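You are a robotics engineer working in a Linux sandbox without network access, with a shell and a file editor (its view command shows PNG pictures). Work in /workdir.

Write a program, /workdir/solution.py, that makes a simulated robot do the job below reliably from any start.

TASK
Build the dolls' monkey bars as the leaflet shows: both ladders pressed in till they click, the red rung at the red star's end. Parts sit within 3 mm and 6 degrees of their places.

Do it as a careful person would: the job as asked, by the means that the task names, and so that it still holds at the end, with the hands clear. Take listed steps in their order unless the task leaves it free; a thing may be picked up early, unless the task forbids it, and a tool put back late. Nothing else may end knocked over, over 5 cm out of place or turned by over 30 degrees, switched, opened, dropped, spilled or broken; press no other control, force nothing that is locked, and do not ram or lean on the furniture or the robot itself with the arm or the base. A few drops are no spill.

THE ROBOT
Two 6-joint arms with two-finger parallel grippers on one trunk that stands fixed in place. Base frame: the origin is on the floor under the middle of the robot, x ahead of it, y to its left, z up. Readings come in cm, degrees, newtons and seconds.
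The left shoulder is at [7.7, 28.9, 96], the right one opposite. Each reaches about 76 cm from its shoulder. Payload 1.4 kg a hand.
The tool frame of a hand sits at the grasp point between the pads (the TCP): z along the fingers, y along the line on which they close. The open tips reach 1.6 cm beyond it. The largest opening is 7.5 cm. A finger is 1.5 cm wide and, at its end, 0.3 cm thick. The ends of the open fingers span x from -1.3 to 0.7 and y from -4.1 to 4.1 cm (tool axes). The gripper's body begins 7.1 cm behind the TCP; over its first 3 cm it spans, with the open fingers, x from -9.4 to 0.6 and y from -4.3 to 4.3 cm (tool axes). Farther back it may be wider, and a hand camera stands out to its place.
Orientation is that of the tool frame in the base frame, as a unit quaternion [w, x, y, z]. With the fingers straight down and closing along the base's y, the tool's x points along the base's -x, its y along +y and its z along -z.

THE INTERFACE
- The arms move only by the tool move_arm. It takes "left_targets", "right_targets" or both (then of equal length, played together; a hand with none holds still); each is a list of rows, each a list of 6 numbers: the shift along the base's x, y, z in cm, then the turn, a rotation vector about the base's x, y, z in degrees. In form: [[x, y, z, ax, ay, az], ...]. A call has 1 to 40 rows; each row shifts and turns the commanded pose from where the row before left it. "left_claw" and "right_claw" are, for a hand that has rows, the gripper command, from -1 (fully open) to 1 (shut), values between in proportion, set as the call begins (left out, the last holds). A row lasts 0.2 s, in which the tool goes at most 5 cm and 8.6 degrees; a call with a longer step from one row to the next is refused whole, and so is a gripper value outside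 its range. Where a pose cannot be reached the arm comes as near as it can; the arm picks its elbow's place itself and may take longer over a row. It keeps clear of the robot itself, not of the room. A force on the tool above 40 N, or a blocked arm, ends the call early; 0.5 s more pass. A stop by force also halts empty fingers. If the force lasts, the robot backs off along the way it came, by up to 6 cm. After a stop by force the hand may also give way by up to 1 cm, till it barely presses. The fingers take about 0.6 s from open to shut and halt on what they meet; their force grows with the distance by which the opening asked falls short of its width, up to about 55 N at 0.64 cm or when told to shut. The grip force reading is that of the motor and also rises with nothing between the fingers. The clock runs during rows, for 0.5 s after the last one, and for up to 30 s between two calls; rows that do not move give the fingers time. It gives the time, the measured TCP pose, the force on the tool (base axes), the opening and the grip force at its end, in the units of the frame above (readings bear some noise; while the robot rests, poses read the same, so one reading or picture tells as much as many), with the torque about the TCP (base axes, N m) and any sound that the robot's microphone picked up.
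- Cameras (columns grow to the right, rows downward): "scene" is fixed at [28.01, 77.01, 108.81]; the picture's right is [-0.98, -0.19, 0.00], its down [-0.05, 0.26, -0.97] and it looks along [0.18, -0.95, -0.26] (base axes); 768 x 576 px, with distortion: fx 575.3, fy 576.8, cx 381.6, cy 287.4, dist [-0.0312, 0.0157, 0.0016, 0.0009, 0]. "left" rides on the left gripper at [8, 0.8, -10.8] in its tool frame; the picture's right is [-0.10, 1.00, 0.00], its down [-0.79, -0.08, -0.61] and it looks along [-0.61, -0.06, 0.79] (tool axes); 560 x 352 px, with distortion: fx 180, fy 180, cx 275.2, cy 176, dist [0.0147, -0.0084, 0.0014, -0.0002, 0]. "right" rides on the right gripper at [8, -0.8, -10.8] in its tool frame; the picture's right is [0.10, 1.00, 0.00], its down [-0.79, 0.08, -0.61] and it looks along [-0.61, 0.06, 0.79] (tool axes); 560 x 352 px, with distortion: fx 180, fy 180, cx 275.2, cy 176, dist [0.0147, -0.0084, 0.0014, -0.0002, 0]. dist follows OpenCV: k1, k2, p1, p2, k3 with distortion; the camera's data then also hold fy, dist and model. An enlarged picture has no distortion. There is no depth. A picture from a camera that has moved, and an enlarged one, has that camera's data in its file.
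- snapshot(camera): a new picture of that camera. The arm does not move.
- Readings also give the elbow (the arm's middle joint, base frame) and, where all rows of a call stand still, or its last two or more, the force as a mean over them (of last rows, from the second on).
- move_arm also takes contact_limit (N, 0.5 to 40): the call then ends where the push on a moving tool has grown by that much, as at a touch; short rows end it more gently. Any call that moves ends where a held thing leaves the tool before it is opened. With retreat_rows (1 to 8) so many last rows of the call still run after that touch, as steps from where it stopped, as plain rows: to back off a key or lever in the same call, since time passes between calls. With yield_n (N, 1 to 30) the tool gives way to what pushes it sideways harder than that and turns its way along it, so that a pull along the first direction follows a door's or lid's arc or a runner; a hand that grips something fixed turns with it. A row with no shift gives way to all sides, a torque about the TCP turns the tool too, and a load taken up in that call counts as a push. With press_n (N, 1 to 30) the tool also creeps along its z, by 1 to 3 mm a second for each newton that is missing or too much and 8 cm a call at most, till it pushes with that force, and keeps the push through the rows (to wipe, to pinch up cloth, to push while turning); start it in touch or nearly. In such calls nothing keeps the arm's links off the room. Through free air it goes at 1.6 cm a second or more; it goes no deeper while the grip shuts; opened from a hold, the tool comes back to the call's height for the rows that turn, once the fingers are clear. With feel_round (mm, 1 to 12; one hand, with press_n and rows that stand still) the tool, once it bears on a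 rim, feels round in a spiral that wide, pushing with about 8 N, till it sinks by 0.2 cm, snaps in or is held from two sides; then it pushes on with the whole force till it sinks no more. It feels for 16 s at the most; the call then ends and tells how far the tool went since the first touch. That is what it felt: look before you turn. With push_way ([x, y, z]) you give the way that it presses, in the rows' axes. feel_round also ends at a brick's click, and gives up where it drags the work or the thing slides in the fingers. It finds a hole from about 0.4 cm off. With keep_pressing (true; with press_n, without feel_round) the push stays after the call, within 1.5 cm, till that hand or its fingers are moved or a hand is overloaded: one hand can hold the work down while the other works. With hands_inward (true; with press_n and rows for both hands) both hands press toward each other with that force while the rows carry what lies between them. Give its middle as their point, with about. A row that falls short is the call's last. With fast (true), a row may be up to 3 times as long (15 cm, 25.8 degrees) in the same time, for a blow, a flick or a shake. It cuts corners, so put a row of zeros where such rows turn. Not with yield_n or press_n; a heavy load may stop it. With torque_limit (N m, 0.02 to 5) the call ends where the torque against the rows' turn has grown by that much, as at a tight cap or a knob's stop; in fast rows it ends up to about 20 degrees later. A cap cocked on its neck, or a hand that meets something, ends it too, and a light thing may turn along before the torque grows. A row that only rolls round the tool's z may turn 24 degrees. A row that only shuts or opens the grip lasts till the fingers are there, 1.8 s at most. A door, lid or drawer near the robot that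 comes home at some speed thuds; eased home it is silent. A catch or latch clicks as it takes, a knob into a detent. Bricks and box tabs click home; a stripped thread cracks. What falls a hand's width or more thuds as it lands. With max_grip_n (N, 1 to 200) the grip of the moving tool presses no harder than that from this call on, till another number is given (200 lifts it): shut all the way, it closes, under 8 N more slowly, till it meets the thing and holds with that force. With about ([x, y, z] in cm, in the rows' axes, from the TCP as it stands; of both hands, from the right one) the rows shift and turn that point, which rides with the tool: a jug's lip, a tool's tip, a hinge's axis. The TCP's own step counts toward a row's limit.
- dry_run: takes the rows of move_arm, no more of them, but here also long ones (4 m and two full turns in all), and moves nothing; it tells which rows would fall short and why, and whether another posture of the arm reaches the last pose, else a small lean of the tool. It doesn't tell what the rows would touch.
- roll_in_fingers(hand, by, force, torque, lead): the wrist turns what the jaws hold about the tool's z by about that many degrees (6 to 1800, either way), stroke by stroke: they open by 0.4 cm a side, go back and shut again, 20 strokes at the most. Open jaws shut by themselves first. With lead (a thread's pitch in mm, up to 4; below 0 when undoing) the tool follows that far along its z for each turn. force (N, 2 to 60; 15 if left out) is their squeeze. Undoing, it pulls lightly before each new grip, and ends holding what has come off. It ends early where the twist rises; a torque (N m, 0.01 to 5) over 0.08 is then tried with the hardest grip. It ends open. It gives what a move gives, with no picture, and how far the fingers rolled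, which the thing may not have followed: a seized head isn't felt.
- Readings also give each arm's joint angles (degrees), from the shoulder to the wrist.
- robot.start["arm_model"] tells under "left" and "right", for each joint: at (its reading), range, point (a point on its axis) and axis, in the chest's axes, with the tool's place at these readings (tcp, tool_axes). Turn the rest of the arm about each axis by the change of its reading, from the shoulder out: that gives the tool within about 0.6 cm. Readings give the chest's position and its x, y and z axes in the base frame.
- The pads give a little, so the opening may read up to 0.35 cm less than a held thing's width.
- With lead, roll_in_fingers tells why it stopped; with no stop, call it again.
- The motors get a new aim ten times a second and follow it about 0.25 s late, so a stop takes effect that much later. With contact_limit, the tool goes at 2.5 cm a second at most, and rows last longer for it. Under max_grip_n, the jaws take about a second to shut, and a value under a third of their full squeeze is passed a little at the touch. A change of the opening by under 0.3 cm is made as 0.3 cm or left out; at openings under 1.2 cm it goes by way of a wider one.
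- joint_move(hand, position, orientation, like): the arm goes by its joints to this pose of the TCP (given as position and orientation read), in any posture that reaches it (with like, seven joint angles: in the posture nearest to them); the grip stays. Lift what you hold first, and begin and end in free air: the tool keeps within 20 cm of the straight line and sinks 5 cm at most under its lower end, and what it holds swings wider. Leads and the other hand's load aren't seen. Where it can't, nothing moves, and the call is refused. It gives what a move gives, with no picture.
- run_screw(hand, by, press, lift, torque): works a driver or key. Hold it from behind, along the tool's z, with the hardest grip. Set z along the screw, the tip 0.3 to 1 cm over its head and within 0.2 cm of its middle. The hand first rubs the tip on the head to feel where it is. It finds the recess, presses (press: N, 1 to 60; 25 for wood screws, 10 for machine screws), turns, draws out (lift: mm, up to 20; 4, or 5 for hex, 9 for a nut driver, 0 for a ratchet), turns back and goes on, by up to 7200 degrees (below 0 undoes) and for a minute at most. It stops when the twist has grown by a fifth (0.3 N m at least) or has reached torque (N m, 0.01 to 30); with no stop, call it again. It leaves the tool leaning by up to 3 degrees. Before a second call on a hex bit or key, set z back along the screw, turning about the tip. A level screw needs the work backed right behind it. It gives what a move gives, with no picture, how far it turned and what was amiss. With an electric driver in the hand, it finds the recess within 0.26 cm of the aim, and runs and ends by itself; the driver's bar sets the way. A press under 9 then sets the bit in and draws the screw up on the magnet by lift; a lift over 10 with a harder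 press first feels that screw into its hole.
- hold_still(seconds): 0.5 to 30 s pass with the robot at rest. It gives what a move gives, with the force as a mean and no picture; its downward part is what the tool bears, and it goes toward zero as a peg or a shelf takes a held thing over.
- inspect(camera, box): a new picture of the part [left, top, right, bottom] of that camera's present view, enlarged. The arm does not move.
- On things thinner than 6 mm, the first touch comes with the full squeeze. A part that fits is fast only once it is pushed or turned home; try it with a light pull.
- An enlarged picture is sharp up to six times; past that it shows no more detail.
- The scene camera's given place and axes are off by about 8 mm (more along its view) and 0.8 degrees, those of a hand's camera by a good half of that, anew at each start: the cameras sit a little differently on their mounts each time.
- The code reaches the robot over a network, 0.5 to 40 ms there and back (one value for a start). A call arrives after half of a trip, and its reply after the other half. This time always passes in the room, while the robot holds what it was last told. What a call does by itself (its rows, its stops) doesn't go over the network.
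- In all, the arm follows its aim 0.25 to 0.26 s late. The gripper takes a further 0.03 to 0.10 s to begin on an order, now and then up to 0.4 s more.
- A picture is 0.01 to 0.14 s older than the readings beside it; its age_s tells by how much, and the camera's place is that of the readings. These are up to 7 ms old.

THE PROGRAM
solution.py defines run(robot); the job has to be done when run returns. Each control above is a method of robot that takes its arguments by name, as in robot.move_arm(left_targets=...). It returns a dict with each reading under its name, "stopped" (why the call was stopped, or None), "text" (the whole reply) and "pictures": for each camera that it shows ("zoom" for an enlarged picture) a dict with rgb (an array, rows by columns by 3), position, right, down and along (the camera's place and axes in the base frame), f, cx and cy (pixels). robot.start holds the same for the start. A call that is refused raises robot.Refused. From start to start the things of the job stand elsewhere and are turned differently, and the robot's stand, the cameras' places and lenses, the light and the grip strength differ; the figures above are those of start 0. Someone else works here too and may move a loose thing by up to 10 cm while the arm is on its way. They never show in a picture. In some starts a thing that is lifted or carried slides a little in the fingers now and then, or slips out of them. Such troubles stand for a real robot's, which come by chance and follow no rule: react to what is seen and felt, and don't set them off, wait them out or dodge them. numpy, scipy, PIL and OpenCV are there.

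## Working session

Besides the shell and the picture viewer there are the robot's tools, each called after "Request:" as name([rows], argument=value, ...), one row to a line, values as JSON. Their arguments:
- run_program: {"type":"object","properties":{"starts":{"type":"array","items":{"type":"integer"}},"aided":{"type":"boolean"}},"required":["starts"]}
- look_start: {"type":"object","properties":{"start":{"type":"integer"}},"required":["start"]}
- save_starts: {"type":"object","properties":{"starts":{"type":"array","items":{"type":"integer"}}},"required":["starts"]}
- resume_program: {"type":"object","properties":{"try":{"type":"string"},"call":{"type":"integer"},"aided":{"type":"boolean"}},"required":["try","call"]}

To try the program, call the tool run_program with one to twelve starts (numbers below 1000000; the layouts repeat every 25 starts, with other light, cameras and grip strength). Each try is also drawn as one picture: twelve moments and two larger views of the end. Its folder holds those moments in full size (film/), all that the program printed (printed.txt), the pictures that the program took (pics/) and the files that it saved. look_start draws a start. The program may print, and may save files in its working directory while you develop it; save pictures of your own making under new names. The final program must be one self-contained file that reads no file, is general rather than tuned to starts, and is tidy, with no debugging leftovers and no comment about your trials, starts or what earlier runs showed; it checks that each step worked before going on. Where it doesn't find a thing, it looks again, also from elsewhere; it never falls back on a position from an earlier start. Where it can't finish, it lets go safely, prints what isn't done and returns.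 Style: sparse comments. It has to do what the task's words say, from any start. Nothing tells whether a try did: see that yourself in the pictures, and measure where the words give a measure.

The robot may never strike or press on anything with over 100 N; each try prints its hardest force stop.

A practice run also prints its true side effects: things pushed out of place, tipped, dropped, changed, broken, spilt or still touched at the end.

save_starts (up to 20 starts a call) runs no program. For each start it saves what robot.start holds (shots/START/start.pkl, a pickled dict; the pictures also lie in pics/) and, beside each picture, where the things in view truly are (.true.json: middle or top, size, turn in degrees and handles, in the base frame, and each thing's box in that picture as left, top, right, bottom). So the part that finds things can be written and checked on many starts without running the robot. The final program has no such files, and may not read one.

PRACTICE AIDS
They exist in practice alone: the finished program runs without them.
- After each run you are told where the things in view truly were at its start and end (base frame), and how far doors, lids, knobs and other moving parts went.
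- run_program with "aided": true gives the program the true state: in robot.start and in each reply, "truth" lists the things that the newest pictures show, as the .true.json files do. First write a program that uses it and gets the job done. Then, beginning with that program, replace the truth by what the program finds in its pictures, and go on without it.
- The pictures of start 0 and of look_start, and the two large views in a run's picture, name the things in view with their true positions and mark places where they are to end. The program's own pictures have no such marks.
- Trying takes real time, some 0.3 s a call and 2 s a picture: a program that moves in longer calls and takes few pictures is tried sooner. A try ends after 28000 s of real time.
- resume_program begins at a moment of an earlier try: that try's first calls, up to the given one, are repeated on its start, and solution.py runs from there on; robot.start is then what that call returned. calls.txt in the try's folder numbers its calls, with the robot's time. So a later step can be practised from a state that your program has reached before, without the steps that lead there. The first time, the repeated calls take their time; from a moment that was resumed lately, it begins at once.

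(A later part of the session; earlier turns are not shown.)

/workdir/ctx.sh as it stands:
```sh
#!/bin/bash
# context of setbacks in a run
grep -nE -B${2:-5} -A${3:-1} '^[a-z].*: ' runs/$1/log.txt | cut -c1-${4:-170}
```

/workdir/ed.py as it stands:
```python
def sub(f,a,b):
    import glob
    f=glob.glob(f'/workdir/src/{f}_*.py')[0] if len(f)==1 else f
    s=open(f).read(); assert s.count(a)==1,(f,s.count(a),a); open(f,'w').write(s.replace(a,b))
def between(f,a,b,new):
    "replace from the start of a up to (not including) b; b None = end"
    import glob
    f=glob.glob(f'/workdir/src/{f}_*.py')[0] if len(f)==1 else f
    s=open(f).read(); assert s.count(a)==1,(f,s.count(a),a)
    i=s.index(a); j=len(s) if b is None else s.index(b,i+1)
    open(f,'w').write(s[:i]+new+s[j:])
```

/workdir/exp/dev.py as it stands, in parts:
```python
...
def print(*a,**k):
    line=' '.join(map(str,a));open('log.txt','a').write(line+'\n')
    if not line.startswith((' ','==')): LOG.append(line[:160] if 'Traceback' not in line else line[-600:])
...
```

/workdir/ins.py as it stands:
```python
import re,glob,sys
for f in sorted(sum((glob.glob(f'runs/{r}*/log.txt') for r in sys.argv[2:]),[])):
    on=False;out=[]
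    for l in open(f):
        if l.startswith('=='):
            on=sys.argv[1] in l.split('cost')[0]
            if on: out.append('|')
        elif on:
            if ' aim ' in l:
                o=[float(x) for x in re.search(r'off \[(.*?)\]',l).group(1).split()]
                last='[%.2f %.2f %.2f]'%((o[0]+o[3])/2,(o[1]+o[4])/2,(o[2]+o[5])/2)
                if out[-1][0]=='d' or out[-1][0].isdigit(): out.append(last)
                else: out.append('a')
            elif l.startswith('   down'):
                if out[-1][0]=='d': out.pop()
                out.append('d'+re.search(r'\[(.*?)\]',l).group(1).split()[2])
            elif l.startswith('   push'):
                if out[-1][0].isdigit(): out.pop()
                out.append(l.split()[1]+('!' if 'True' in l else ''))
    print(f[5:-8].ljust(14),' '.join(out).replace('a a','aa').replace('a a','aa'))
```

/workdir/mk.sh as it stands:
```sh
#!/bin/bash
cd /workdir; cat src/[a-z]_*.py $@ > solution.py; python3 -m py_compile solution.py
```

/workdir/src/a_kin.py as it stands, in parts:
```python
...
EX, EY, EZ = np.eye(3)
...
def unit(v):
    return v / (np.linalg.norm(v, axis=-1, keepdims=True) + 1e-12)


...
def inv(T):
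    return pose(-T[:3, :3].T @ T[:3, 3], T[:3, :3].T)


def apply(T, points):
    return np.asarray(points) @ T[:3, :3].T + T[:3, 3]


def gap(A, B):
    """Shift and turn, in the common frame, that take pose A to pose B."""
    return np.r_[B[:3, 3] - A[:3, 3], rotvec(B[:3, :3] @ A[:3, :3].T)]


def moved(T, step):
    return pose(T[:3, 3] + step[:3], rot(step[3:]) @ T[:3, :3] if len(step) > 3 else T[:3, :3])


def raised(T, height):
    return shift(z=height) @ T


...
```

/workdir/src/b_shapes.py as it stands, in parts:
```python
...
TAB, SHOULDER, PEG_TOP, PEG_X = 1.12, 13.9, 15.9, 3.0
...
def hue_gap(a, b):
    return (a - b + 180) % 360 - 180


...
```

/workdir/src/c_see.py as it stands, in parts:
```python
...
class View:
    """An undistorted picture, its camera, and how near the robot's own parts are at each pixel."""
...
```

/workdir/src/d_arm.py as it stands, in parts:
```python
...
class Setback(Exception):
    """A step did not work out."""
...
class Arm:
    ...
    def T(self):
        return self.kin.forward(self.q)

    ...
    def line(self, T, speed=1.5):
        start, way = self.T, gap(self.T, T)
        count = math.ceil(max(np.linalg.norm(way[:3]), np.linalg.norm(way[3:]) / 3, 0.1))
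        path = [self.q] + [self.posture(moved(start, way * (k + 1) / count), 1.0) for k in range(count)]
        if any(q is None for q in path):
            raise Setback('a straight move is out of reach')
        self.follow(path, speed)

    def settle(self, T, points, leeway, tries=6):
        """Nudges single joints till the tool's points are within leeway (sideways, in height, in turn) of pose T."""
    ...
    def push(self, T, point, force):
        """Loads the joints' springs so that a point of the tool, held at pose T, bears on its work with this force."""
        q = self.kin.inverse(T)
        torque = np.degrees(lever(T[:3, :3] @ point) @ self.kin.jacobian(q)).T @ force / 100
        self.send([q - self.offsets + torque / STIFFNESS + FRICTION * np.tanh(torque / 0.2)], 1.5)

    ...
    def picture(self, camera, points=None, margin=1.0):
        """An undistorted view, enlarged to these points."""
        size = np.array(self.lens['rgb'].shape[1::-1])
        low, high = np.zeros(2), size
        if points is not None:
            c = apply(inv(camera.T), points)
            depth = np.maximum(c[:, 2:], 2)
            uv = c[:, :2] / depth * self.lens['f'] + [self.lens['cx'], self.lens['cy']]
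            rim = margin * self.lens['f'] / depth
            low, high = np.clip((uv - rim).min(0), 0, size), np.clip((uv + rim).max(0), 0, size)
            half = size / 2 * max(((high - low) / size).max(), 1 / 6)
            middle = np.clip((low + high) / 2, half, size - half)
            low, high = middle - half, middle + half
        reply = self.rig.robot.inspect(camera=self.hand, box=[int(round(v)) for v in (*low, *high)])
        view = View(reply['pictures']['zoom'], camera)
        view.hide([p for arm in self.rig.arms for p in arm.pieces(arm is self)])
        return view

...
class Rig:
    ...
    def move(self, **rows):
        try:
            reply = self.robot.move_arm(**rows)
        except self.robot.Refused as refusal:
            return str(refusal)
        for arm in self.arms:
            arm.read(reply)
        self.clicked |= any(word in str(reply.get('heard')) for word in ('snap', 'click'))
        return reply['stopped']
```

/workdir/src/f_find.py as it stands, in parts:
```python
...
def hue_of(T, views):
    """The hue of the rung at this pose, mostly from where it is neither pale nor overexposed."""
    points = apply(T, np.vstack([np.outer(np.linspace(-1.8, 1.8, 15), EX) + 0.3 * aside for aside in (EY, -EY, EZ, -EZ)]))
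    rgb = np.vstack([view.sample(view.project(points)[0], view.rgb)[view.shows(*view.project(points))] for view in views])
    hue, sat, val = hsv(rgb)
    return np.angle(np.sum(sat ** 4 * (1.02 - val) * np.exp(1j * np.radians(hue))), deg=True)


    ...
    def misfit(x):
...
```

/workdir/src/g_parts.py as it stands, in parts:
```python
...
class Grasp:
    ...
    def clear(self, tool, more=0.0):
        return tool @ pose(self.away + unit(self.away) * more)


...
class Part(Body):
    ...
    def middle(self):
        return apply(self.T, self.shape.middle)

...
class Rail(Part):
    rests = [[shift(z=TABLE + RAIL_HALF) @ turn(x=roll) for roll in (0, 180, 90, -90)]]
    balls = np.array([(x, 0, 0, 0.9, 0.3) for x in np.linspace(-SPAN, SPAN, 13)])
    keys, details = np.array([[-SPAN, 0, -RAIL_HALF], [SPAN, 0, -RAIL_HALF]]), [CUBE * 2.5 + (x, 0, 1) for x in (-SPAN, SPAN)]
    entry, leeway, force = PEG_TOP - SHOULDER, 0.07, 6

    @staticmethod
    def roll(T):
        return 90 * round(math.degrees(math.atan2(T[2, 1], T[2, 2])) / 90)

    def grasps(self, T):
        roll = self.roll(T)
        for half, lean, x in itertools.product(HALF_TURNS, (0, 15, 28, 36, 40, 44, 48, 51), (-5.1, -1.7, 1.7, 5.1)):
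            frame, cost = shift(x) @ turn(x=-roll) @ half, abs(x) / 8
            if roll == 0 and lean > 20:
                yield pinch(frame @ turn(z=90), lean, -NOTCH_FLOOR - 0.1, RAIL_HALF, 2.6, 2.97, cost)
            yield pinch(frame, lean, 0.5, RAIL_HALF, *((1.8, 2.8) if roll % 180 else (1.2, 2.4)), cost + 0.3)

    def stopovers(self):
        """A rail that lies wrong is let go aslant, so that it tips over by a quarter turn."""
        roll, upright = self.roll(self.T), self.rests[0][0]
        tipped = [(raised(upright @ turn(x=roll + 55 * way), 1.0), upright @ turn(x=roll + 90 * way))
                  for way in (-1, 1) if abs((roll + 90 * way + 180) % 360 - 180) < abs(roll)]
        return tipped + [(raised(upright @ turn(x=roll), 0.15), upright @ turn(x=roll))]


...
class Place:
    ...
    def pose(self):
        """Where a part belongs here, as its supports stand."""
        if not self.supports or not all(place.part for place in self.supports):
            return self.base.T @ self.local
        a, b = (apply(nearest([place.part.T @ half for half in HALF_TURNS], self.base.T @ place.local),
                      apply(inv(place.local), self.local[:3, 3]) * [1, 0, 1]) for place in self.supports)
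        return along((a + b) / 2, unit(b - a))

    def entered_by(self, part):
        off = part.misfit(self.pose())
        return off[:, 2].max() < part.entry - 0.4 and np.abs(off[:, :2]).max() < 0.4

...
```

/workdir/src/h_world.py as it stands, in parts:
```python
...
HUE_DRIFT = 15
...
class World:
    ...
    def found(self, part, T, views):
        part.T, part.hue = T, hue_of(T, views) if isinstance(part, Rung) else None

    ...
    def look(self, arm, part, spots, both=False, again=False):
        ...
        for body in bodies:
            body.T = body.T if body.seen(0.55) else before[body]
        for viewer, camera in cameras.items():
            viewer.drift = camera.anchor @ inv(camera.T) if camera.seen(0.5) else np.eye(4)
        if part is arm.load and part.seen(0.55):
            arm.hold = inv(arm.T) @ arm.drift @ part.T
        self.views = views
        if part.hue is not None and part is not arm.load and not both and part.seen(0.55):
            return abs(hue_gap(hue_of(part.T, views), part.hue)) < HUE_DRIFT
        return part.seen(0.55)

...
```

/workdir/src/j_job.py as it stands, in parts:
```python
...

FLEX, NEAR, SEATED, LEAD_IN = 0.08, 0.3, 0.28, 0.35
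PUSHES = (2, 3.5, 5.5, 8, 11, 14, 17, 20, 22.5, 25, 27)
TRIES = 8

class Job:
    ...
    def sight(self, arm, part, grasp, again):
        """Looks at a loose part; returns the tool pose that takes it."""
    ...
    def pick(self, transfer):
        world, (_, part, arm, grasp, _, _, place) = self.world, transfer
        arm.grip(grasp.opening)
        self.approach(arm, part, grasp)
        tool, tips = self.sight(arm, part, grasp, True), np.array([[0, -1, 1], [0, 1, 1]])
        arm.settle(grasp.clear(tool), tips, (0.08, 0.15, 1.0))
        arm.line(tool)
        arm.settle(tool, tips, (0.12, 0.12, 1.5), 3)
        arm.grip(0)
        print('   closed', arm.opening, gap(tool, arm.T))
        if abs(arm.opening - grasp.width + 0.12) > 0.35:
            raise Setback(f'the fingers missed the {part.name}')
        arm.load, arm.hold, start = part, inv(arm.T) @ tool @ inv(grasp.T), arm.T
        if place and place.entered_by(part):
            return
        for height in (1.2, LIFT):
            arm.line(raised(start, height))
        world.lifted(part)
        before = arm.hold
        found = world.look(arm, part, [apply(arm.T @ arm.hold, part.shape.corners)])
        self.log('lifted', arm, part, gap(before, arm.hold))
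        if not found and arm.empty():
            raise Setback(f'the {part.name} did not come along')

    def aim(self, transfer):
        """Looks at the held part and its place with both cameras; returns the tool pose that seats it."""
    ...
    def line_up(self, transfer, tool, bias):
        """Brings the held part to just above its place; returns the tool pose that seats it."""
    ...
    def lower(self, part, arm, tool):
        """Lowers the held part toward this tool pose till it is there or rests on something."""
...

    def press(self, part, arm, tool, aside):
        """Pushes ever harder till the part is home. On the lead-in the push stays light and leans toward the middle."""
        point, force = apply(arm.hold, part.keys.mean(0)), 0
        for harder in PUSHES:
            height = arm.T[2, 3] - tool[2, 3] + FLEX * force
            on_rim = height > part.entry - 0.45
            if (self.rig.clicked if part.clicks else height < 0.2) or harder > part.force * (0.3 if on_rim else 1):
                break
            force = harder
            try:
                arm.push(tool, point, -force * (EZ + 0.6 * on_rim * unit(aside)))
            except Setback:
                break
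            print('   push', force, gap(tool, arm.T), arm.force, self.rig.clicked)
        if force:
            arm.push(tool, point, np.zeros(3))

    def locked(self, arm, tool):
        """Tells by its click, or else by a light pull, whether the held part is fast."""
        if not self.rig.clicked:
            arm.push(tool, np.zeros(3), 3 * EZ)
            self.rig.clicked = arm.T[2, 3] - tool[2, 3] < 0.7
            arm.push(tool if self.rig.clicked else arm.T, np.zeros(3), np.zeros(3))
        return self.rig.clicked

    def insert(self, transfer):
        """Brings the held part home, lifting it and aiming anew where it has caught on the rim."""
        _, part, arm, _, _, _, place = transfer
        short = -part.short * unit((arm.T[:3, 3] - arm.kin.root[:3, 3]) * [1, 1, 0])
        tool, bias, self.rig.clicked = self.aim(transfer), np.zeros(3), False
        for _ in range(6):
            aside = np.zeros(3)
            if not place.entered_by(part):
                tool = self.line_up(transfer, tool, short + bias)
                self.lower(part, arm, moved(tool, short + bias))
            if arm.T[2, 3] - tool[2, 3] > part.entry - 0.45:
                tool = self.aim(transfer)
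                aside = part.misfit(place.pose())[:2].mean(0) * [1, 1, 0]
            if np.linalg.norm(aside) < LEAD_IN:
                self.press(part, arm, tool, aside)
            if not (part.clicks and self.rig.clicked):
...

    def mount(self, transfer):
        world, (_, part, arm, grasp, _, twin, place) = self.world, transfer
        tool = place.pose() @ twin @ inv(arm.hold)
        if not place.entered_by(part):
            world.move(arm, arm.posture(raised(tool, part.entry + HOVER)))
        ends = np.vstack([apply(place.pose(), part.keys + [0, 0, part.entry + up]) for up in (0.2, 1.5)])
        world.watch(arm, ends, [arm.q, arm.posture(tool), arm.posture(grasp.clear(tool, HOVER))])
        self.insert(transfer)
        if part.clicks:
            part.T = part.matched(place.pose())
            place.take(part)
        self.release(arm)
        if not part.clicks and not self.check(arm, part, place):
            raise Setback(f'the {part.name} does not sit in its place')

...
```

```bash
cd /workdir && python3 ins.py ladder 023; for s in 21 8; do awk '/^== /{n++} n==2' runs/023_start$s/log.txt | tail -19 | cut -c1-165; done
```

```text
023_start17    | aaa d0.23 14! | aaa d0.14 11!
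023_start21    | aaa d0.07 17! | aaa d0.11 17 [0.03 -0.02 0.15]
023_start22    | aaa d0.21 11! | aaa d0.05 17!
023_start23    | aaa d0.12 14! | aaa d0.62 [0.03 -0.08 0.88] 5.5!
023_start24    | aaa d0.08 17! | aaa d0.14 14!
023_start8     | aaa d0.09 11! | aaa d0.27 11 [0.05 -0.01 0.15]
  9 sight ladder s0.92/186 d [-0.04 -0.02  0.01 -0.19  0.76  0.18] cams 0.92/186/0.1
  10 sight ladder s0.93/193 d [-0.07  0.06 -0.01  0.1  -0.09  0.  ] cams 0.93/193/0.1
   closed 1.1 [ 0.03  0.    0.17  0.21  0.02 -0.36]
  11 lifted ladder s1.00/97 d [-0.02  0.03 -0.22  0.2   0.23  0.25] cams 1.00/97/0.0
  12 aim ladder s0.93/421 d [-0.03  0.01  0.21 -0.29 -0.53  0.14] off [-0.21  0.12  3.13 -0.21  0.15  3.11] cams 0.98/904/0.1 0.91/1189/0.1
  13 aim ladder s0.91/484 d [ 0.01  0.    0.   -0.04 -0.06 -0.04] off [-0.65  0.21  1.43 -0.65  0.2   1.36] cams 0.98/972/0.1 0.89/1238/0.1
   settle 1.4688234525925001
  14 aim ladder s0.95/481 d [ 0.01  0.   -0.01  0.01  0.12  0.08] off [-0.17  0.12  1.27 -0.17  0.12  1.3 ] cams 0.97/957/0.1 0.91/1210/0.1
   settle 0.7160372094347359
   down 0.5 [ 0.05  0.    0.67  0.01 -0.4  -0.06] [-1.  -0.5 -0.5]
   down 0.0 [ 0.05 -0.03  0.11 -0.3  -0.22  0.15] [-2.9  0.4  1.3]
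   push 2 [-0.06 -0.01  0.01 -0.08  0.05  0.05] [-2.9  1.9  5. ] False
   push 3.5 [-0.19 -0.26 -0.06 -0.02  0.05 -0.21] [-1.8  1.3  6.1] False
   push 5.5 [-0.24 -0.22 -0.16 -0.08 -0.05 -0.33] [-3.1  1.4  8.9] False
   push 8 [-0.31 -0.36 -0.24  0.01 -0.09 -0.67] [-3.9  1.4 10. ] False
   push 11 [-0.33 -0.29 -0.38  0.3  -0.14 -0.5 ] [-2.  -0.1 12. ] False
   push 14 [-0.43 -0.22 -0.6   0.25 -0.2  -0.58] [-5.   2.2 17. ] False
   push 17 [-0.56 -0.36 -0.75  0.63 -0.3  -0.73] [-5.   0.7 20. ] False
  15 aim ladder s0.94/424 d [ 0.    0.01 -0.03  0.07  0.2  -0.02] off [ 0.03 -0.03  0.12  0.03 -0.01  0.18] cams 0.93/870/0.1 0.92/1249/0.1
== t166 c194 ladder left cost 0.2 [ 0.8  -0.    7.67] lean 62 w 1.2 spin 0 from [54.24 19.76 82.6 ] 
  8 sight ladder s0.97/253 d [ 0.14  0.07  0.16  0.11 -0.41 -0.64] cams 0.97/253/0.1
  9 sight ladder s0.94/215 d [ 0.03 -0.04 -0.07 -0.05  0.05 -0.12] cams 0.94/215/0.0
  10 sight ladder s0.90/200 d [ 0.06 -0.05 -0.01 -0.14 -0.24  0.05] cams 0.90/200/0.0
   closed 1.12 [ 0.1  -0.04 -0.05  0.26  0.17  0.02]
  11 lifted ladder s0.94/87 d [ 0.11  0.03 -0.43 -0.35  0.54 -0.04] cams 0.94/87/0.1
  12 aim ladder s0.89/513 d [-0.05  0.01  0.28 -0.04 -0.41 -0.  ] off [-0.23 -0.12  2.9  -0.23 -0.08  2.95] cams 0.97/951/0.1 0.87/791/0.1
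  13 aim ladder s0.89/567 d [ 0.01 -0.    0.01  0.01  0.12 -0.06] off [-0.07  0.33  1.88 -0.07  0.31  1.9 ] cams 0.97/968/0.1 0.88/851/0.1
   settle 0.36994056219918436
  14 aim ladder s0.93/650 d [-0.01  0.01 -0.01  0.02 -0.1   0.12] off [-0.11  0.13  1.26 -0.11  0.13  1.25] cams 0.98/990/0.0 0.95/833/0.1
   settle 0.7063311276561127
   down 0.5 [ 0.08  0.03  0.9  -0.16 -0.24  0.06] [-1.3  1.1  2. ]
   down 0.0 [ 0.05 -0.03  0.27 -0.26 -0.49  0.07] [ 1.  -0.7  0.3]
   push 2 [ 0.06  0.25  0.08 -0.06 -0.37  0.15] [-2.2  1.7  1.7] False
   push 3.5 [-0.01  0.08 -0.01  0.09 -0.25  0.01] [-2.8  0.5  7. ] False
   push 5.5 [-0.05  0.09 -0.07  0.16 -0.26 -0.08] [-3.4  2.4  7.9] False
   push 8 [-0.08  0.11 -0.15  0.3  -0.2  -0.14] [-4.   1.6 11.3] False
   push 11 [-0.09  0.2  -0.28  0.56 -0.27 -0.06] [-6.   2.6 16.2] False
  15 aim ladder s0.94/631 d [ 0.01  0.02 -0.02  0.02  0.03  0.08] off [ 0.05 -0.01  0.16  0.05 -0.02  0.15] cams 0.95/953/0.2 0.95/853/0.0
```

```bash
cd /workdir && python3 - <<'E'
from ed import *
between('j','    def press(self','    def mount(self','''    def press(self, part, arm, tool, aside):
        """Pushes ever harder till the part is home. On the lead-in the push stays light and leans toward the middle."""
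        point, force, on_rim = apply(arm.hold, part.keys.mean(0)), 0, aside.any()
        for harder in PUSHES:
            height = arm.T[2, 3] - tool[2, 3] + FLEX * force
            on_rim &= height > part.entry - 0.45
            if (self.rig.clicked if part.clicks else height < 0.2) or harder > part.force * (0.3 if on_rim else 1):
                break
            force = harder
            try:
                arm.push(tool, point, -force * (EZ + 0.6 * on_rim * unit(aside)))
            except Setback:
                break
            print('   push', force, gap(tool, arm.T), arm.force, self.rig.clicked)
        if force:
            arm.push(tool, point, np.zeros(3))

    def insert(self, transfer):
        """Brings the held part home, lifting it and aiming anew where it has caught on the rim."""
        _, part, arm, _, _, _, place = transfer
        short = -part.short * unit((arm.T[:3, 3] - arm.kin.root[:3, 3]) * [1, 1, 0])
        tool, bias, self.rig.clicked = self.aim(transfer), np.zeros(3), False
        for attempt in range(6):
            aside = np.zeros(3)
            if not place.entered_by(part):
                tool = self.line_up(transfer, tool, short + bias)
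                self.lower(part, arm, moved(tool, short + bias))
            if arm.T[2, 3] - tool[2, 3] > part.entry - 0.45:
                tool = self.aim(transfer)
                aside = part.misfit(place.pose())[:2].mean(0) * [1, 1, 0] * (not place.entered_by(part))
            if np.linalg.norm(aside) < LEAD_IN:
                self.press(part, arm, tool, aside)
            if part.clicks and self.rig.clicked:
                return
            tool = self.aim(transfer)
            height = part.misfit(place.pose())[:, 2].max()
            if (self.rig.clicked or attempt > 1 and height < LOCKED) if part.clicks else height < SEATED:
                return
            arm.line(raised(tool, part.entry + NEAR))
            tool, bias = self.aim(transfer), np.clip(bias - 0.6 * aside, -0.12, 0.12)
        raise Setback(f'the {part.name} would not go in')

''')
sub('j',"FLEX, NEAR, SEATED, LEAD_IN = 0.08, 0.3, 0.28, 0.35","FLEX, NEAR, LEAD_IN, SEATED, LOCKED = 0.08, 0.3, 0.35, 0.28, 0.05")
sub('d','''        self.clicked |= any(word in str(reply.get('heard')) for word in ('snap', 'click'))
        return reply['stopped']
''','''        self.listen(reply)
        return reply['stopped']

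    def listen(self, reply):
        self.clicked |= any(word in str(reply.get('heard')) for word in ('snap', 'click'))
''')
sub('d','''        view = View(reply['pictures']['zoom'], camera)
''','''        self.rig.listen(reply)
        view = View(reply['pictures']['zoom'], camera)
''')
E
python3 ins.py rail 023; python3 ins.py rung 023; ./ctx.sh 023_start21 7 6; ./ctx.sh 023_start23 3 12 | grep -v " try "
```

```text
023_start17    | | aaa d1.84 [0.20 -0.14 2.02] aa d0.11 [-0.07 0.05 0.17] | aaa d1.95 [0.58 -0.04 2.06] aa d0.45 2 [-0.02 0.04 0.04]
023_start21    | | aaa d0.26 2 [-0.03 0.02 0.04] | aaa d-0.05 [0.01 -0.02 0.05]
023_start22    | aa d0.05 [0.01 -0.02 0.07] | aaa d1.95 [0.46 0.11 2.04] aa d0.16 [-0.07 0.03 0.15]
023_start23    | aa d0.1 [0.07 0.01 0.27] a d1.77 [0.65 0.00 2.05] aa d0.3 2 [0.00 -0.03 0.06] | aaa d-0. [0.04 0.03 -0.01]
023_start24    | aaa d-0.17 [0.02 0.03 0.04] | aaa d-0.13 [0.02 0.00 0.01]
023_start8     | aaa d-0.05 [0.05 0.02 0.05] | aaa d0.09 [0.03 -0.01 0.06]
023_start17    | aaa d0.02 [0.14 0.04 0.02] | aaa d-0.03 [0.07 0.02 0.00] | aaa d-0.06 [0.09 0.04 0.01] | aaa d0.14 [0.02 0.05 0.02] | aa d0.07 [0.01 0.01 0.08]
023_start21    | aa d0.21 2 [-0.09 0.02 0.02] | aaa d-0.09 [0.05 -0.01 0.04] | aa d0.08 [0.02 0.06 0.02] | aaa d-0. [-0.16 0.03 0.06] | aaa d-0.06 [0.12 -0.04 0.03]
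023_start22    | aaa d0.02 [-0.05 -0.03 0.01] | aaa d0.17 [-0.06 -0.03 0.21] | aaa d0.19 [-0.10 -0.01 0.24] | aaa d0.03 [-0.18 0.02 0.14] | aaa d0. [0.01 0.04 0.03]
023_start23    | aa d0.19 [0.10 -0.03 0.35] a d-0.03 [0.08 -0.00 -0.01] | aaa d0.04 [0.25 -0.02 0.07] | aaa d0.09 [0.15 0.01 0.00] | | aaa d0.29 2 [0.10 0.01 0.02] | aaa d0.19 [-0.01 0.03 0.03]
023_start24    | aa d0.56 [0.11 -0.02 0.64] aa d0.01 [-0.12 0.01 0.01] | aaa d-0.01 [0.01 0.01 0.05] | aaa d0.37 2 [-0.07 0.03 0.08] | aaa d0.04 [-0.01 0.04 0.12] | aaa d-0.01 [-0.11 0.00 0.03]
023_start8     | aaa d0.2 2 [0.07 -0.01 0.01] | aaa d0.12 [0.03 -0.03 0.22] | aaa d0.07 [0.04 0.02 0.05] | aaa d0.14 [0.02 0.01 0.23] | aaa d0.35 2 [-0.11 -0.04 0.06]
58-   push 17 [-0.56 -0.36 -0.75  0.63 -0.3  -0.73] [-5.   0.7 20. ] False
59-  15 aim ladder s0.94/424 d [ 0.    0.01 -0.03  0.07  0.2  -0.02] off [ 0.03 -0.03  0.12  0.03 -0.01  0.18] cams 0.93/870/0.1 0.92/1249/0.1
60-== t228 c213 rail right cost 0.3 [-1.7  -0.74  1.48] lean 48 w 2.6 spin 0 from [39.08 -9.3  74.82] 
61-  16 sight rail s0.98/419 d [ 0.04 -0.    0.08  1.05  0.54  0.24] cams 0.98/419/0.0
62-  17 sight rail s0.97/416 d [ 0.   -0.06 -0.03 -1.39 -0.31 -0.01] cams 0.97/416/0.0
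63-  18 sight rail s0.95/417 d [ 0.   -0.01  0.01 -0.2  -0.11 -0.05] cams 0.95/417/0.0
64-   closed 0.0 [-0.09  0.63  0.32  2.59  0.35 -0.37]
65:rail: the fingers missed the rail
66-== t250 c231 rail right cost 0.3 [-1.7  -0.74  1.48] lean 47 w 2.6 spin 0 from [39.13 -9.36 74.88] 
67-  19 sight rail s0.98/410 d [-1.15 -1.03  0.02  1.65  0.4   0.5 ] cams 0.98/410/0.0
68-  20 sight rail s0.96/412 d [-0.03 -0.05 -0.02 -1.52 -0.3   0.03] cams 0.96/412/0.0
69-  21 sight rail s0.95/409 d [-0.01 -0.06 -0.02 -0.19 -0.03 -0.04] cams 0.95/409/0.0
70-   closed 2.49 [ 0.12 -0.02 -0.01  0.37 -0.11  0.07]
71-  22 lifted rail s0.96/386 d [-0.06 -0.14  0.03  0.   -0.37 -0.14] cams 0.96/386/0.0
170-  64 sight green rung s0.90/146 d [ 0.11 -0.81  0.01  0.23 -0.69  1.12] cams 0.90/146/0.1
171-  65 sight green rung s0.90/142 d [-0.16 -0.11  0.12 -0.25  0.68  0.07] cams 0.90/142/0.1
172-  66 sight green rung s0.85/126 d [-0.06 -0.04 -0.03  0.12 -0.15 -0.02] cams 0.85/126/0.0
173:green rung: the green rung is no longer where it was
175-  search 11 green 4 [ 40.28 -27.12  75.75] hue 96
177-  search 12 blue 4 [ 41.73 -31.35  75.59] hue -139
178-== t474 c512 green rung right cost 0.0 [-0.59 -0.    1.01] lean 36 w 1.2 spin 0 from [ 40.28 -27.12  75.75] 
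179-  67 sight green rung s0.86/139 d [-0.1  -0.34  0.07 -0.15  0.11  0.54] cams 0.86/139/0.0
180-  68 sight green rung s0.92/143 d [-0.08 -0.05  0.02  0.1   0.16  0.09] cams 0.92/143/0.0
181-  69 sight green rung s0.91/137 d [-0.04 -0.01 -0.05  0.12 -0.14  0.04] cams 0.91/137/0.0
182-   closed 1.09 [ 0.   -0.05 -0.05  0.02  0.11 -0.21]
183-  70 lifted green rung s0.96/92 d [ 0.01 -0.09  0.08 -0.02 -0.21  0.05] cams 0.96/92/0.0
184-  71 aim green rung s0.79/184 d [-0.13  0.01  0.2   0.05 -0.9   0.19] off [-0.01 -0.17  3.11 -0.01 -0.26  3.19] cams 0.97/1014/0.6 0.86/584/0.2
185-  72 aim green rung s0.78/185 d [ 0.02  0.    0.01  0.03  0.52 -0.1 ] off [0.07 0.16 2.26 0.07 0.17 2.2 ] cams 0.96/969/0.6 0.86/547/0.2
```

```bash
cd /workdir && python3 - <<'E'
from ed import *
sub('h',"hue_of(T, views) if isinstance(part, Rung) else None","hue_of(T, views) if part.shape.colour == 'warm' else None")
sub('h','''            return abs(hue_gap(hue_of(part.T, views), part.hue)) < HUE_DRIFT''','''            print('   hue', round(part.hue), round(hue_of(part.T, views)))
            return abs(hue_gap(hue_of(part.T, views), part.hue)) < HUE_DRIFT''')
sub('g',"    entry, leeway, force = PEG_TOP - SHOULDER, 0.07, 6","    entry, leeway, short, force = PEG_TOP - SHOULDER, 0.07, 0.1, 6")
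sub('j','''        tool, tips = self.sight(arm, part, grasp, True), np.array([[0, -1, 1], [0, 1, 1]])
        arm.settle(grasp.clear(tool), tips, (0.08, 0.15, 1.0))
        arm.line(tool)
        arm.settle(tool, tips, (0.12, 0.12, 1.5), 3)
''','''        for _ in range(3):
            tool = self.sight(arm, part, grasp, True)
            arm.settle(grasp.clear(tool), FINGERTIPS, (0.08, 0.15, 1.0))
            lag = arm.lag.copy()
            arm.line(tool)
            print('   reach', apply(inv(tool) @ arm.T, FINGERTIPS.mean(0)) - EZ)
            if apply(inv(tool) @ arm.T, FINGERTIPS)[:, 2].min() > 0.5:
                break
            arm.lag = lag
            arm.line(grasp.clear(tool))
        else:
            raise Setback(f'the fingers did not get around the {part.name}')
        arm.settle(tool, FINGERTIPS, (0.12, 0.12, 1.5), 3)
''')
sub('j',"TRIES = 8","FINGERTIPS = np.array([[0, -1, 1], [0, 1, 1]])\nTRIES = 8")
E
./mk.sh exp/dev.py
```

```text
(no output)
```

Request:
run_program(starts=[0,9,10,11,13,14,15,18,20])

```text
start 0: the program ran to its end; ended at 526 s after 538 calls; force stops 0; side effects: none; picture: runs/024_start0/film.png
truly, at the start (base frame, cm): notched rail middle [35.9, 15.1, 74.9], turned -27.0 degrees; notched rail middle [29.8, -11.3, 74.9], turned -125.0 degrees; red rung middle [54.9, -34.9, 75.6], turned -100.0 degrees; orange rung middle [57.1, -22.0, 75.6], turned -100.0 degrees; yellow rung middle [54.1, -39.4, 75.6], turned -100.0 degrees; green rung middle [56.3, -26.3, 75.6], turned -100.0 degrees; blue rung middle [55.6, -30.7, 75.6], turned -100.0 degrees; end ladder middle [65.6, 28.4, 82.6], turned -120.0 degrees; end ladder middle [62.2, 22.5, 82.6], turned -120.0 degrees; ladder holder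 middle [63.9, 25.4, 74.9], turned -120.0 degrees; rung holder middle [55.6, -30.6, 75.0], turned -100.0 degrees
truly, at the end (base frame, cm): notched rail middle [59.8, 0.0, 90.1], turned -90.0 degrees; notched rail middle [53.8, 0.1, 90.1], turned -90.0 degrees; red rung middle [56.9, 6.8, 90.4], turned -91.0 degrees; orange rung middle [56.9, 3.4, 90.4], turned -91.0 degrees; yellow rung middle [56.8, 0.0, 90.4], turned -91.0 degrees; green rung middle [56.9, -3.4, 90.4], turned -91.0 degrees; blue rung middle [56.7, -6.8, 90.4], turned -91.0 degrees; end ladder middle [56.8, -10.2, 83.2], turned -90.0 degrees; end ladder middle [56.8, 10.2, 83.2], turned -90.0 degrees; tower roof middle [50.3, 53.5, 76.9], turned -93.0 degrees; rung holder middle [55.6, -30.8, 75.0], turned -100.0 degrees; tower post middle [62.0, 50.0, 79.2], turned -90.0 degrees
Done.
time 530

start 9: the program ran to its end; ended at 502 s after 490 calls; force stops 0; side effects: none; picture: runs/024_start9/film.png
truly, at the start (base frame, cm): notched rail middle [38.0, 8.8, 74.9], turned 169.0 degrees; notched rail middle [42.6, -7.7, 74.9], turned 111.0 degrees; red rung middle [51.3, -37.8, 75.6], turned -99.0 degrees; orange rung middle [53.4, -24.9, 75.6], turned -99.0 degrees; yellow rung middle [50.5, -42.2, 75.6], turned -99.0 degrees; green rung middle [52.7, -29.2, 75.6], turned -99.0 degrees; blue rung middle [52.0, -33.6, 75.6], turned -99.0 degrees; end ladder middle [60.4, 26.8, 82.6], turned -118.0 degrees; end ladder middle [57.2, 20.8, 82.6], turned -118.0 degrees; rung holder middle [52.0, -33.5, 75.0], turned -99.0 degrees; ladder holder middle [58.8, 23.8, 74.9], turned -118.0 degrees
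truly, at the end (base frame, cm): notched rail middle [59.8, 0.1, 90.1], turned 90.0 degrees; notched rail middle [53.8, 0.0, 90.1], turned 90.0 degrees; red rung middle [56.7, 6.8, 90.4], turned -89.0 degrees; orange rung middle [56.8, 3.5, 90.4], turned -89.0 degrees; yellow rung middle [56.8, 0.0, 90.4], turned -89.0 degrees; green rung middle [56.8, -3.4, 90.4], turned -89.0 degrees; blue rung middle [56.8, -6.7, 90.4], turned -90.0 degrees; end ladder middle [56.8, -10.2, 83.2], turned -90.0 degrees; end ladder middle [56.8, 10.2, 83.2], turned -90.0 degrees; rung holder middle [52.0, -33.7, 75.0], turned -100.0 degrees; tower roof middle [50.3, 53.5, 76.9], turned -93.0 degrees; ladder holder middle [58.8, 23.8, 74.9], turned -118.0 degrees; tower post middle [62.0, 50.0, 79.2], turned -90.0 degrees
Done.
time 486

start 10: the program ran to its end; ended at 521 s after 526 calls; force stops 0; side effects: none; picture: runs/024_start10/film.png
truly, at the start (base frame, cm): notched rail middle [38.8, 15.3, 74.9], turned -23.0 degrees; notched rail middle [32.6, -7.5, 74.9], turned 11.0 degrees; red rung middle [48.6, -34.8, 75.6], turned -112.0 degrees; orange rung middle [53.6, -22.8, 75.6], turned -112.0 degrees; yellow rung middle [46.9, -39.0, 75.6], turned -112.0 degrees; green rung middle [51.9, -26.8, 75.6], turned -112.0 degrees; blue rung middle [50.2, -30.9, 75.6], turned -112.0 degrees; end ladder middle [55.4, 32.8, 82.6], turned -113.0 degrees; end ladder middle [52.8, 26.5, 82.6], turned -113.0 degrees; rung holder middle [50.3, -30.8, 75.0], turned -112.0 degrees; ladder holder middle [54.1, 29.6, 74.9], turned -113.0 degrees
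truly, at the end (base frame, cm): notched rail middle [59.8, 0.0, 90.1], turned -90.0 degrees; notched rail middle [53.8, 0.0, 90.1], turned -90.0 degrees; red rung middle [56.7, 6.8, 90.4], turned -90.0 degrees; orange rung middle [56.8, 3.4, 90.4], turned -90.0 degrees; yellow rung middle [56.7, 0.0, 90.4], turned -90.0 degrees; green rung middle [56.8, -3.3, 90.4], turned -90.0 degrees; blue rung middle [56.8, -6.8, 90.4], turned -90.0 degrees; end ladder middle [56.8, -10.2, 83.2], turned -90.0 degrees; end ladder middle [56.8, 10.2, 83.2], turned -90.0 degrees; rung holder middle [50.0, -31.5, 75.0], turned -112.0 degrees; tower roof middle [50.3, 53.5, 76.9], turned -93.0 degrees; ladder holder middle [54.0, 29.6, 74.9], turned -113.0 degrees; tower post middle [62.0, 50.0, 79.2], turned -90.0 degrees
rail: the rail is no longer where it was
Done.
time 517

start 11: the program ran to its end; ended at 515 s after 533 calls; force stops 0; side effects: none; picture: runs/024_start11/film.png
truly, at the start (base frame, cm): notched rail middle [41.4, 18.4, 74.9], turned 85.0 degrees; notched rail middle [40.3, -5.2, 74.9], turned 155.0 degrees; red rung middle [55.1, -33.4, 75.6], turned -95.0 degrees; orange rung middle [56.2, -20.4, 75.6], turned -95.0 degrees; yellow rung middle [54.7, -37.9, 75.6], turned -95.0 degrees; green rung middle [55.8, -24.8, 75.6], turned -95.0 degrees; blue rung middle [55.5, -29.1, 75.6], turned -95.0 degrees; end ladder middle [58.5, 33.0, 82.6], turned -86.0 degrees; end ladder middle [59.0, 26.2, 82.6], turned -86.0 degrees; rung holder middle [55.5, -29.1, 75.0], turned -95.0 degrees
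truly, at the end (base frame, cm): notched rail middle [53.9, 0.0, 90.1], turned 90.0 degrees; notched rail middle [59.8, 0.0, 90.1], turned -90.0 degrees; red rung middle [56.8, 6.8, 90.4], turned -90.0 degrees; orange rung middle [56.7, 3.4, 90.4], turned -91.0 degrees; yellow rung middle [56.8, 0.0, 90.4], turned -91.0 degrees; green rung middle [56.8, -3.4, 90.4], turned -91.0 degrees; blue rung middle [56.8, -6.8, 90.4], turned -91.0 degrees; end ladder middle [56.8, 10.2, 83.2], turned -90.0 degrees; end ladder middle [56.8, -10.2, 83.2], turned -90.0 degrees; tower roof middle [50.3, 53.5, 76.9], turned -93.0 degrees; rung holder middle [55.5, -29.3, 75.0], turned -95.0 degrees; ladder holder middle [58.6, 29.6, 74.9], turned -86.0 degrees; tower post middle [62.0, 50.0, 79.2], turned -90.0 degrees
Done.
time 512

start 13: the program ran to its end; ended at 546 s after 552 calls; force stops 0; side effects: none; picture: runs/024_start13/film.png
truly, at the start (base frame, cm): notched rail middle [44.6, 14.2, 74.9], turned 111.0 degrees; notched rail middle [33.6, -8.1, 74.9], turned -4.0 degrees; red rung middle [45.6, -31.4, 75.6], turned -112.0 degrees; orange rung middle [50.6, -19.4, 75.6], turned -112.0 degrees; yellow rung middle [43.9, -35.6, 75.6], turned -112.0 degrees; green rung middle [48.9, -23.4, 75.6], turned -112.0 degrees; blue rung middle [47.2, -27.5, 75.6], turned -112.0 degrees; end ladder middle [55.4, 30.4, 82.6], turned -80.0 degrees; end ladder middle [56.6, 23.8, 82.6], turned -80.0 degrees; rung holder middle [47.3, -27.4, 75.0], turned -112.0 degrees; tower roof middle [50.3, 53.5, 76.9], turned -93.0 degrees; ladder holder middle [56.0, 27.1, 74.9], turned -80.0 degrees; tower post middle [62.0, 50.0, 79.2], turned -90.0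 degrees; tower post middle [62.0, 56.0, 79.2], turned -90.0 degrees; tower post middle [67.6, 50.0, 79.2], turned -90.0 degrees; post holder middle [64.8, 53.0, 74.8], turned -90.0 degrees
truly, at the end (base frame, cm): notched rail middle [59.8, 0.1, 90.1], turned 90.0 degrees; notched rail middle [53.9, 0.0, 90.1], turned -90.0 degrees; red rung middle [56.8, 6.8, 90.4], turned -90.0 degrees; orange rung middle [56.8, 3.5, 90.4], turned -90.0 degrees; yellow rung middle [56.8, 0.0, 90.4], turned -90.0 degrees; green rung middle [57.0, -3.4, 90.4], turned -90.0 degrees; blue rung middle [56.8, -6.8, 90.4], turned -90.0 degrees; end ladder middle [56.8, 10.2, 83.2], turned -90.0 degrees; end ladder middle [56.8, -10.2, 83.2], turned -90.0 degrees; rung holder middle [47.2, -27.5, 75.0], turned -112.0 degrees; tower roof middle [50.3, 53.5, 76.9], turned -93.0 degrees; ladder holder middle [56.0, 27.1, 74.9], turned -80.0 degrees; tower post middle [62.0, 50.0, 79.2], turned -90.0 degrees
Done.
time 550

start 14: the program ran to its end; ended at 576 s after 577 calls; force stops 0; side effects: none; picture: runs/024_start14/film.png
truly, at the start (base frame, cm): notched rail middle [31.4, 3.5, 74.9], turned -9.0 degrees; notched rail middle [40.3, -11.8, 74.9], turned 97.0 degrees; red rung middle [57.2, -31.5, 75.6], turned -91.0 degrees; orange rung middle [57.5, -18.4, 75.6], turned -91.0 degrees; yellow rung middle [57.1, -36.0, 75.6], turned -91.0 degrees; green rung middle [57.4, -22.8, 75.6], turned -91.0 degrees; blue rung middle [57.3, -27.2, 75.6], turned -91.0 degrees; end ladder middle [51.1, 29.8, 82.6], turned -84.0 degrees; end ladder middle [51.8, 23.0, 82.6], turned -84.0 degrees; ladder holder middle [51.4, 26.4, 74.9], turned -84.0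 degrees
truly, at the end (base frame, cm): notched rail middle [59.9, 0.0, 90.1], turned -90.0 degrees; notched rail middle [53.9, 0.0, 90.1], turned 90.0 degrees; red rung middle [56.7, 6.8, 90.4], turned -91.0 degrees; orange rung middle [56.9, 3.4, 90.4], turned -91.0 degrees; yellow rung middle [56.8, 0.0, 90.4], turned -91.0 degrees; green rung middle [57.0, -3.4, 90.4], turned -91.0 degrees; blue rung middle [57.0, -6.8, 90.4], turned -91.0 degrees; end ladder middle [56.8, 10.2, 83.2], turned -90.0 degrees; end ladder middle [56.8, -10.2, 83.2], turned -90.0 degrees; ladder holder middle [51.4, 26.4, 74.9], turned -84.0 degrees; tower roof middle [50.3, 53.5, 76.9], turned -93.0 degrees; rung holder middle [57.3, -26.9, 75.0], turned -91.0 degrees; tower post middle [62.0, 50.0, 79.2], turned -90.0 degrees
blue rung: no way was found to bring it there
Done.
time 585

start 15: the program ran to its end; ended at 520 s after 542 calls; force stops 0; side effects: none; picture: runs/024_start15/film.png
truly, at the start (base frame, cm): notched rail middle [38.1, 17.0, 74.9], turned -131.0 degrees; notched rail middle [37.8, -5.0, 74.9], turned -75.0 degrees; red rung middle [51.5, -34.9, 75.6], turned -109.0 degrees; orange rung middle [55.7, -22.5, 75.6], turned -109.0 degrees; yellow rung middle [50.0, -39.2, 75.6], turned -109.0 degrees; green rung middle [54.3, -26.7, 75.6], turned -109.0 degrees; blue rung middle [52.8, -30.9, 75.6], turned -109.0 degrees; end ladder middle [60.3, 27.1, 82.6], turned -81.0 degrees; end ladder middle [61.3, 20.4, 82.6], turned -81.0 degrees; tower roof middle [50.3, 53.5, 76.9], turned -93.0 degrees; tower post middle [62.0, 50.0, 79.2], turned -90.0 degrees; tower post middle [62.0, 56.0, 79.2], turned -90.0 degrees;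 rung holder middle [52.9, -30.8, 75.0], turned -109.0 degrees; ladder holder middle [60.8, 23.7, 74.9], turned -81.0 degrees; tower post middle [67.6, 50.0, 79.2], turned -90.0 degrees
truly, at the end (base frame, cm): notched rail middle [53.8, 0.0, 90.1], turned -90.0 degrees; notched rail middle [59.8, 0.0, 90.1], turned -90.0 degrees; red rung middle [56.8, 6.8, 90.4], turned -90.0 degrees; orange rung middle [56.8, 3.4, 90.4], turned -91.0 degrees; yellow rung middle [56.8, 0.0, 90.4], turned -90.0 degrees; green rung middle [56.7, -3.4, 90.4], turned -90.0 degrees; blue rung middle [56.7, -6.8, 90.4], turned -90.0 degrees; end ladder middle [56.8, 10.2, 83.2], turned -90.0 degrees; end ladder middle [56.8, -10.2, 83.2], turned -90.0 degrees; tower roof middle [50.3, 53.5, 76.9], turned -93.0 degrees; rung holder middle [52.8, -30.9, 75.0], turned -109.0 degrees; tower post middle [62.0, 50.0, 79.2], turned -90.0 degrees; ladder holder middle [60.6, 23.7, 74.9], turned -81.0 degrees
Done.
time 513

start 18: the program ran to its end; ended at 530 s after 562 calls; force stops 0; side effects: none; picture: runs/024_start18/film.png
truly, at the start (base frame, cm): notched rail middle [38.1, -3.1, 74.9], turned 46.0 degrees; notched rail middle [32.4, 16.8, 74.9], turned -53.0 degrees; red rung middle [42.8, -31.6, 75.6], turned -128.0 degrees; orange rung middle [50.9, -21.4, 75.6], turned -128.0 degrees; yellow rung middle [40.0, -35.2, 75.6], turned -128.0 degrees; green rung middle [48.2, -24.8, 75.6], turned -128.0 degrees; blue rung middle [45.4, -28.3, 75.6], turned -128.0 degrees; end ladder middle [57.5, 30.3, 82.6], turned -118.0 degrees; end ladder middle [54.3, 24.2, 82.6], turned -118.0 degrees; rung holder middle [45.5, -28.2, 75.0], turned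 -128.0 degrees; ladder holder middle [55.9, 27.2, 74.9], turned -118.0 degrees
truly, at the end (base frame, cm): notched rail middle [59.8, 0.1, 90.1], turned 90.0 degrees; notched rail middle [53.8, 0.1, 90.1], turned -90.0 degrees; red rung middle [56.9, 6.9, 90.4], turned -90.0 degrees; orange rung middle [56.9, 3.5, 90.4], turned -90.0 degrees; yellow rung middle [56.9, 0.0, 90.4], turned -90.0 degrees; green rung middle [56.8, -3.3, 90.4], turned -90.0 degrees; blue rung middle [56.8, -6.8, 90.4], turned -90.0 degrees; end ladder middle [56.8, -10.2, 83.2], turned -90.0 degrees; end ladder middle [56.8, 10.2, 83.2], turned -90.0 degrees; rung holder middle [45.6, -28.0, 75.0], turned -128.0 degrees; tower roof middle [50.3, 53.5, 76.9], turned -93.0 degrees; ladder holder middle [55.6, 26.9, 74.9], turned -117.0 degrees; tower post middle [62.0, 50.0, 79.2], turned -90.0 degrees
Done.
time 557

start 20: the program ran to its end; ended at 547 s after 561 calls; force stops 0; side effects: none; picture: runs/024_start20/film.png
truly, at the start (base frame, cm): notched rail middle [38.7, 16.4, 74.9], turned -52.0 degrees; notched rail middle [36.3, -9.6, 74.9], turned -29.0 degrees; red rung middle [52.9, -32.3, 75.6], turned -118.0 degrees; orange rung middle [59.0, -20.8, 75.6], turned -118.0 degrees; yellow rung middle [50.8, -36.3, 75.6], turned -118.0 degrees; green rung middle [56.9, -24.7, 75.6], turned -118.0 degrees; blue rung middle [54.9, -28.6, 75.6], turned -118.0 degrees; end ladder middle [55.7, 33.1, 82.6], turned -83.0 degrees; end ladder middle [56.4, 26.4, 82.6], turned -83.0 degrees; tower roof middle [50.3, 53.5, 76.9], turned -93.0 degrees; ladder holder middle [56.0, 29.7, 74.9], turned -83.0 degrees; tower post middle [62.0, 50.0,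 79.2], turned -90.0 degrees; tower post middle [62.0, 56.0, 79.2], turned -90.0 degrees; tower post middle [67.6, 50.0, 79.2], turned -90.0 degrees; rung holder middle [54.9, -28.5, 75.0], turned -118.0 degrees; post holder middle [64.8, 53.0, 74.8], turned -90.0 degrees
truly, at the end (base frame, cm): notched rail middle [59.9, 0.0, 90.1], turned -90.0 degrees; notched rail middle [53.8, -0.1, 90.1], turned 90.0 degrees; red rung middle [56.9, 6.8, 90.4], turned -89.0 degrees; orange rung middle [56.9, 3.4, 90.4], turned -89.0 degrees; yellow rung middle [56.9, 0.0, 90.4], turned -89.0 degrees; green rung middle [56.9, -3.4, 90.4], turned -90.0 degrees; blue rung middle [56.9, -6.8, 90.4], turned -89.0 degrees; end ladder middle [56.8, 10.2, 83.2], turned -90.0 degrees; end ladder middle [56.8, -10.2, 83.2], turned -90.0 degrees; tower roof middle [50.3, 53.5, 76.9], turned -93.0 degrees; ladder holder middle [56.0, 29.8, 74.9], turned -84.0 degrees; rung holder middle [54.8, -28.6, 75.0], turned -118.0 degrees; tower post middle [62.0, 50.0, 79.2], turned -90.0 degrees
Done.
time 538
```

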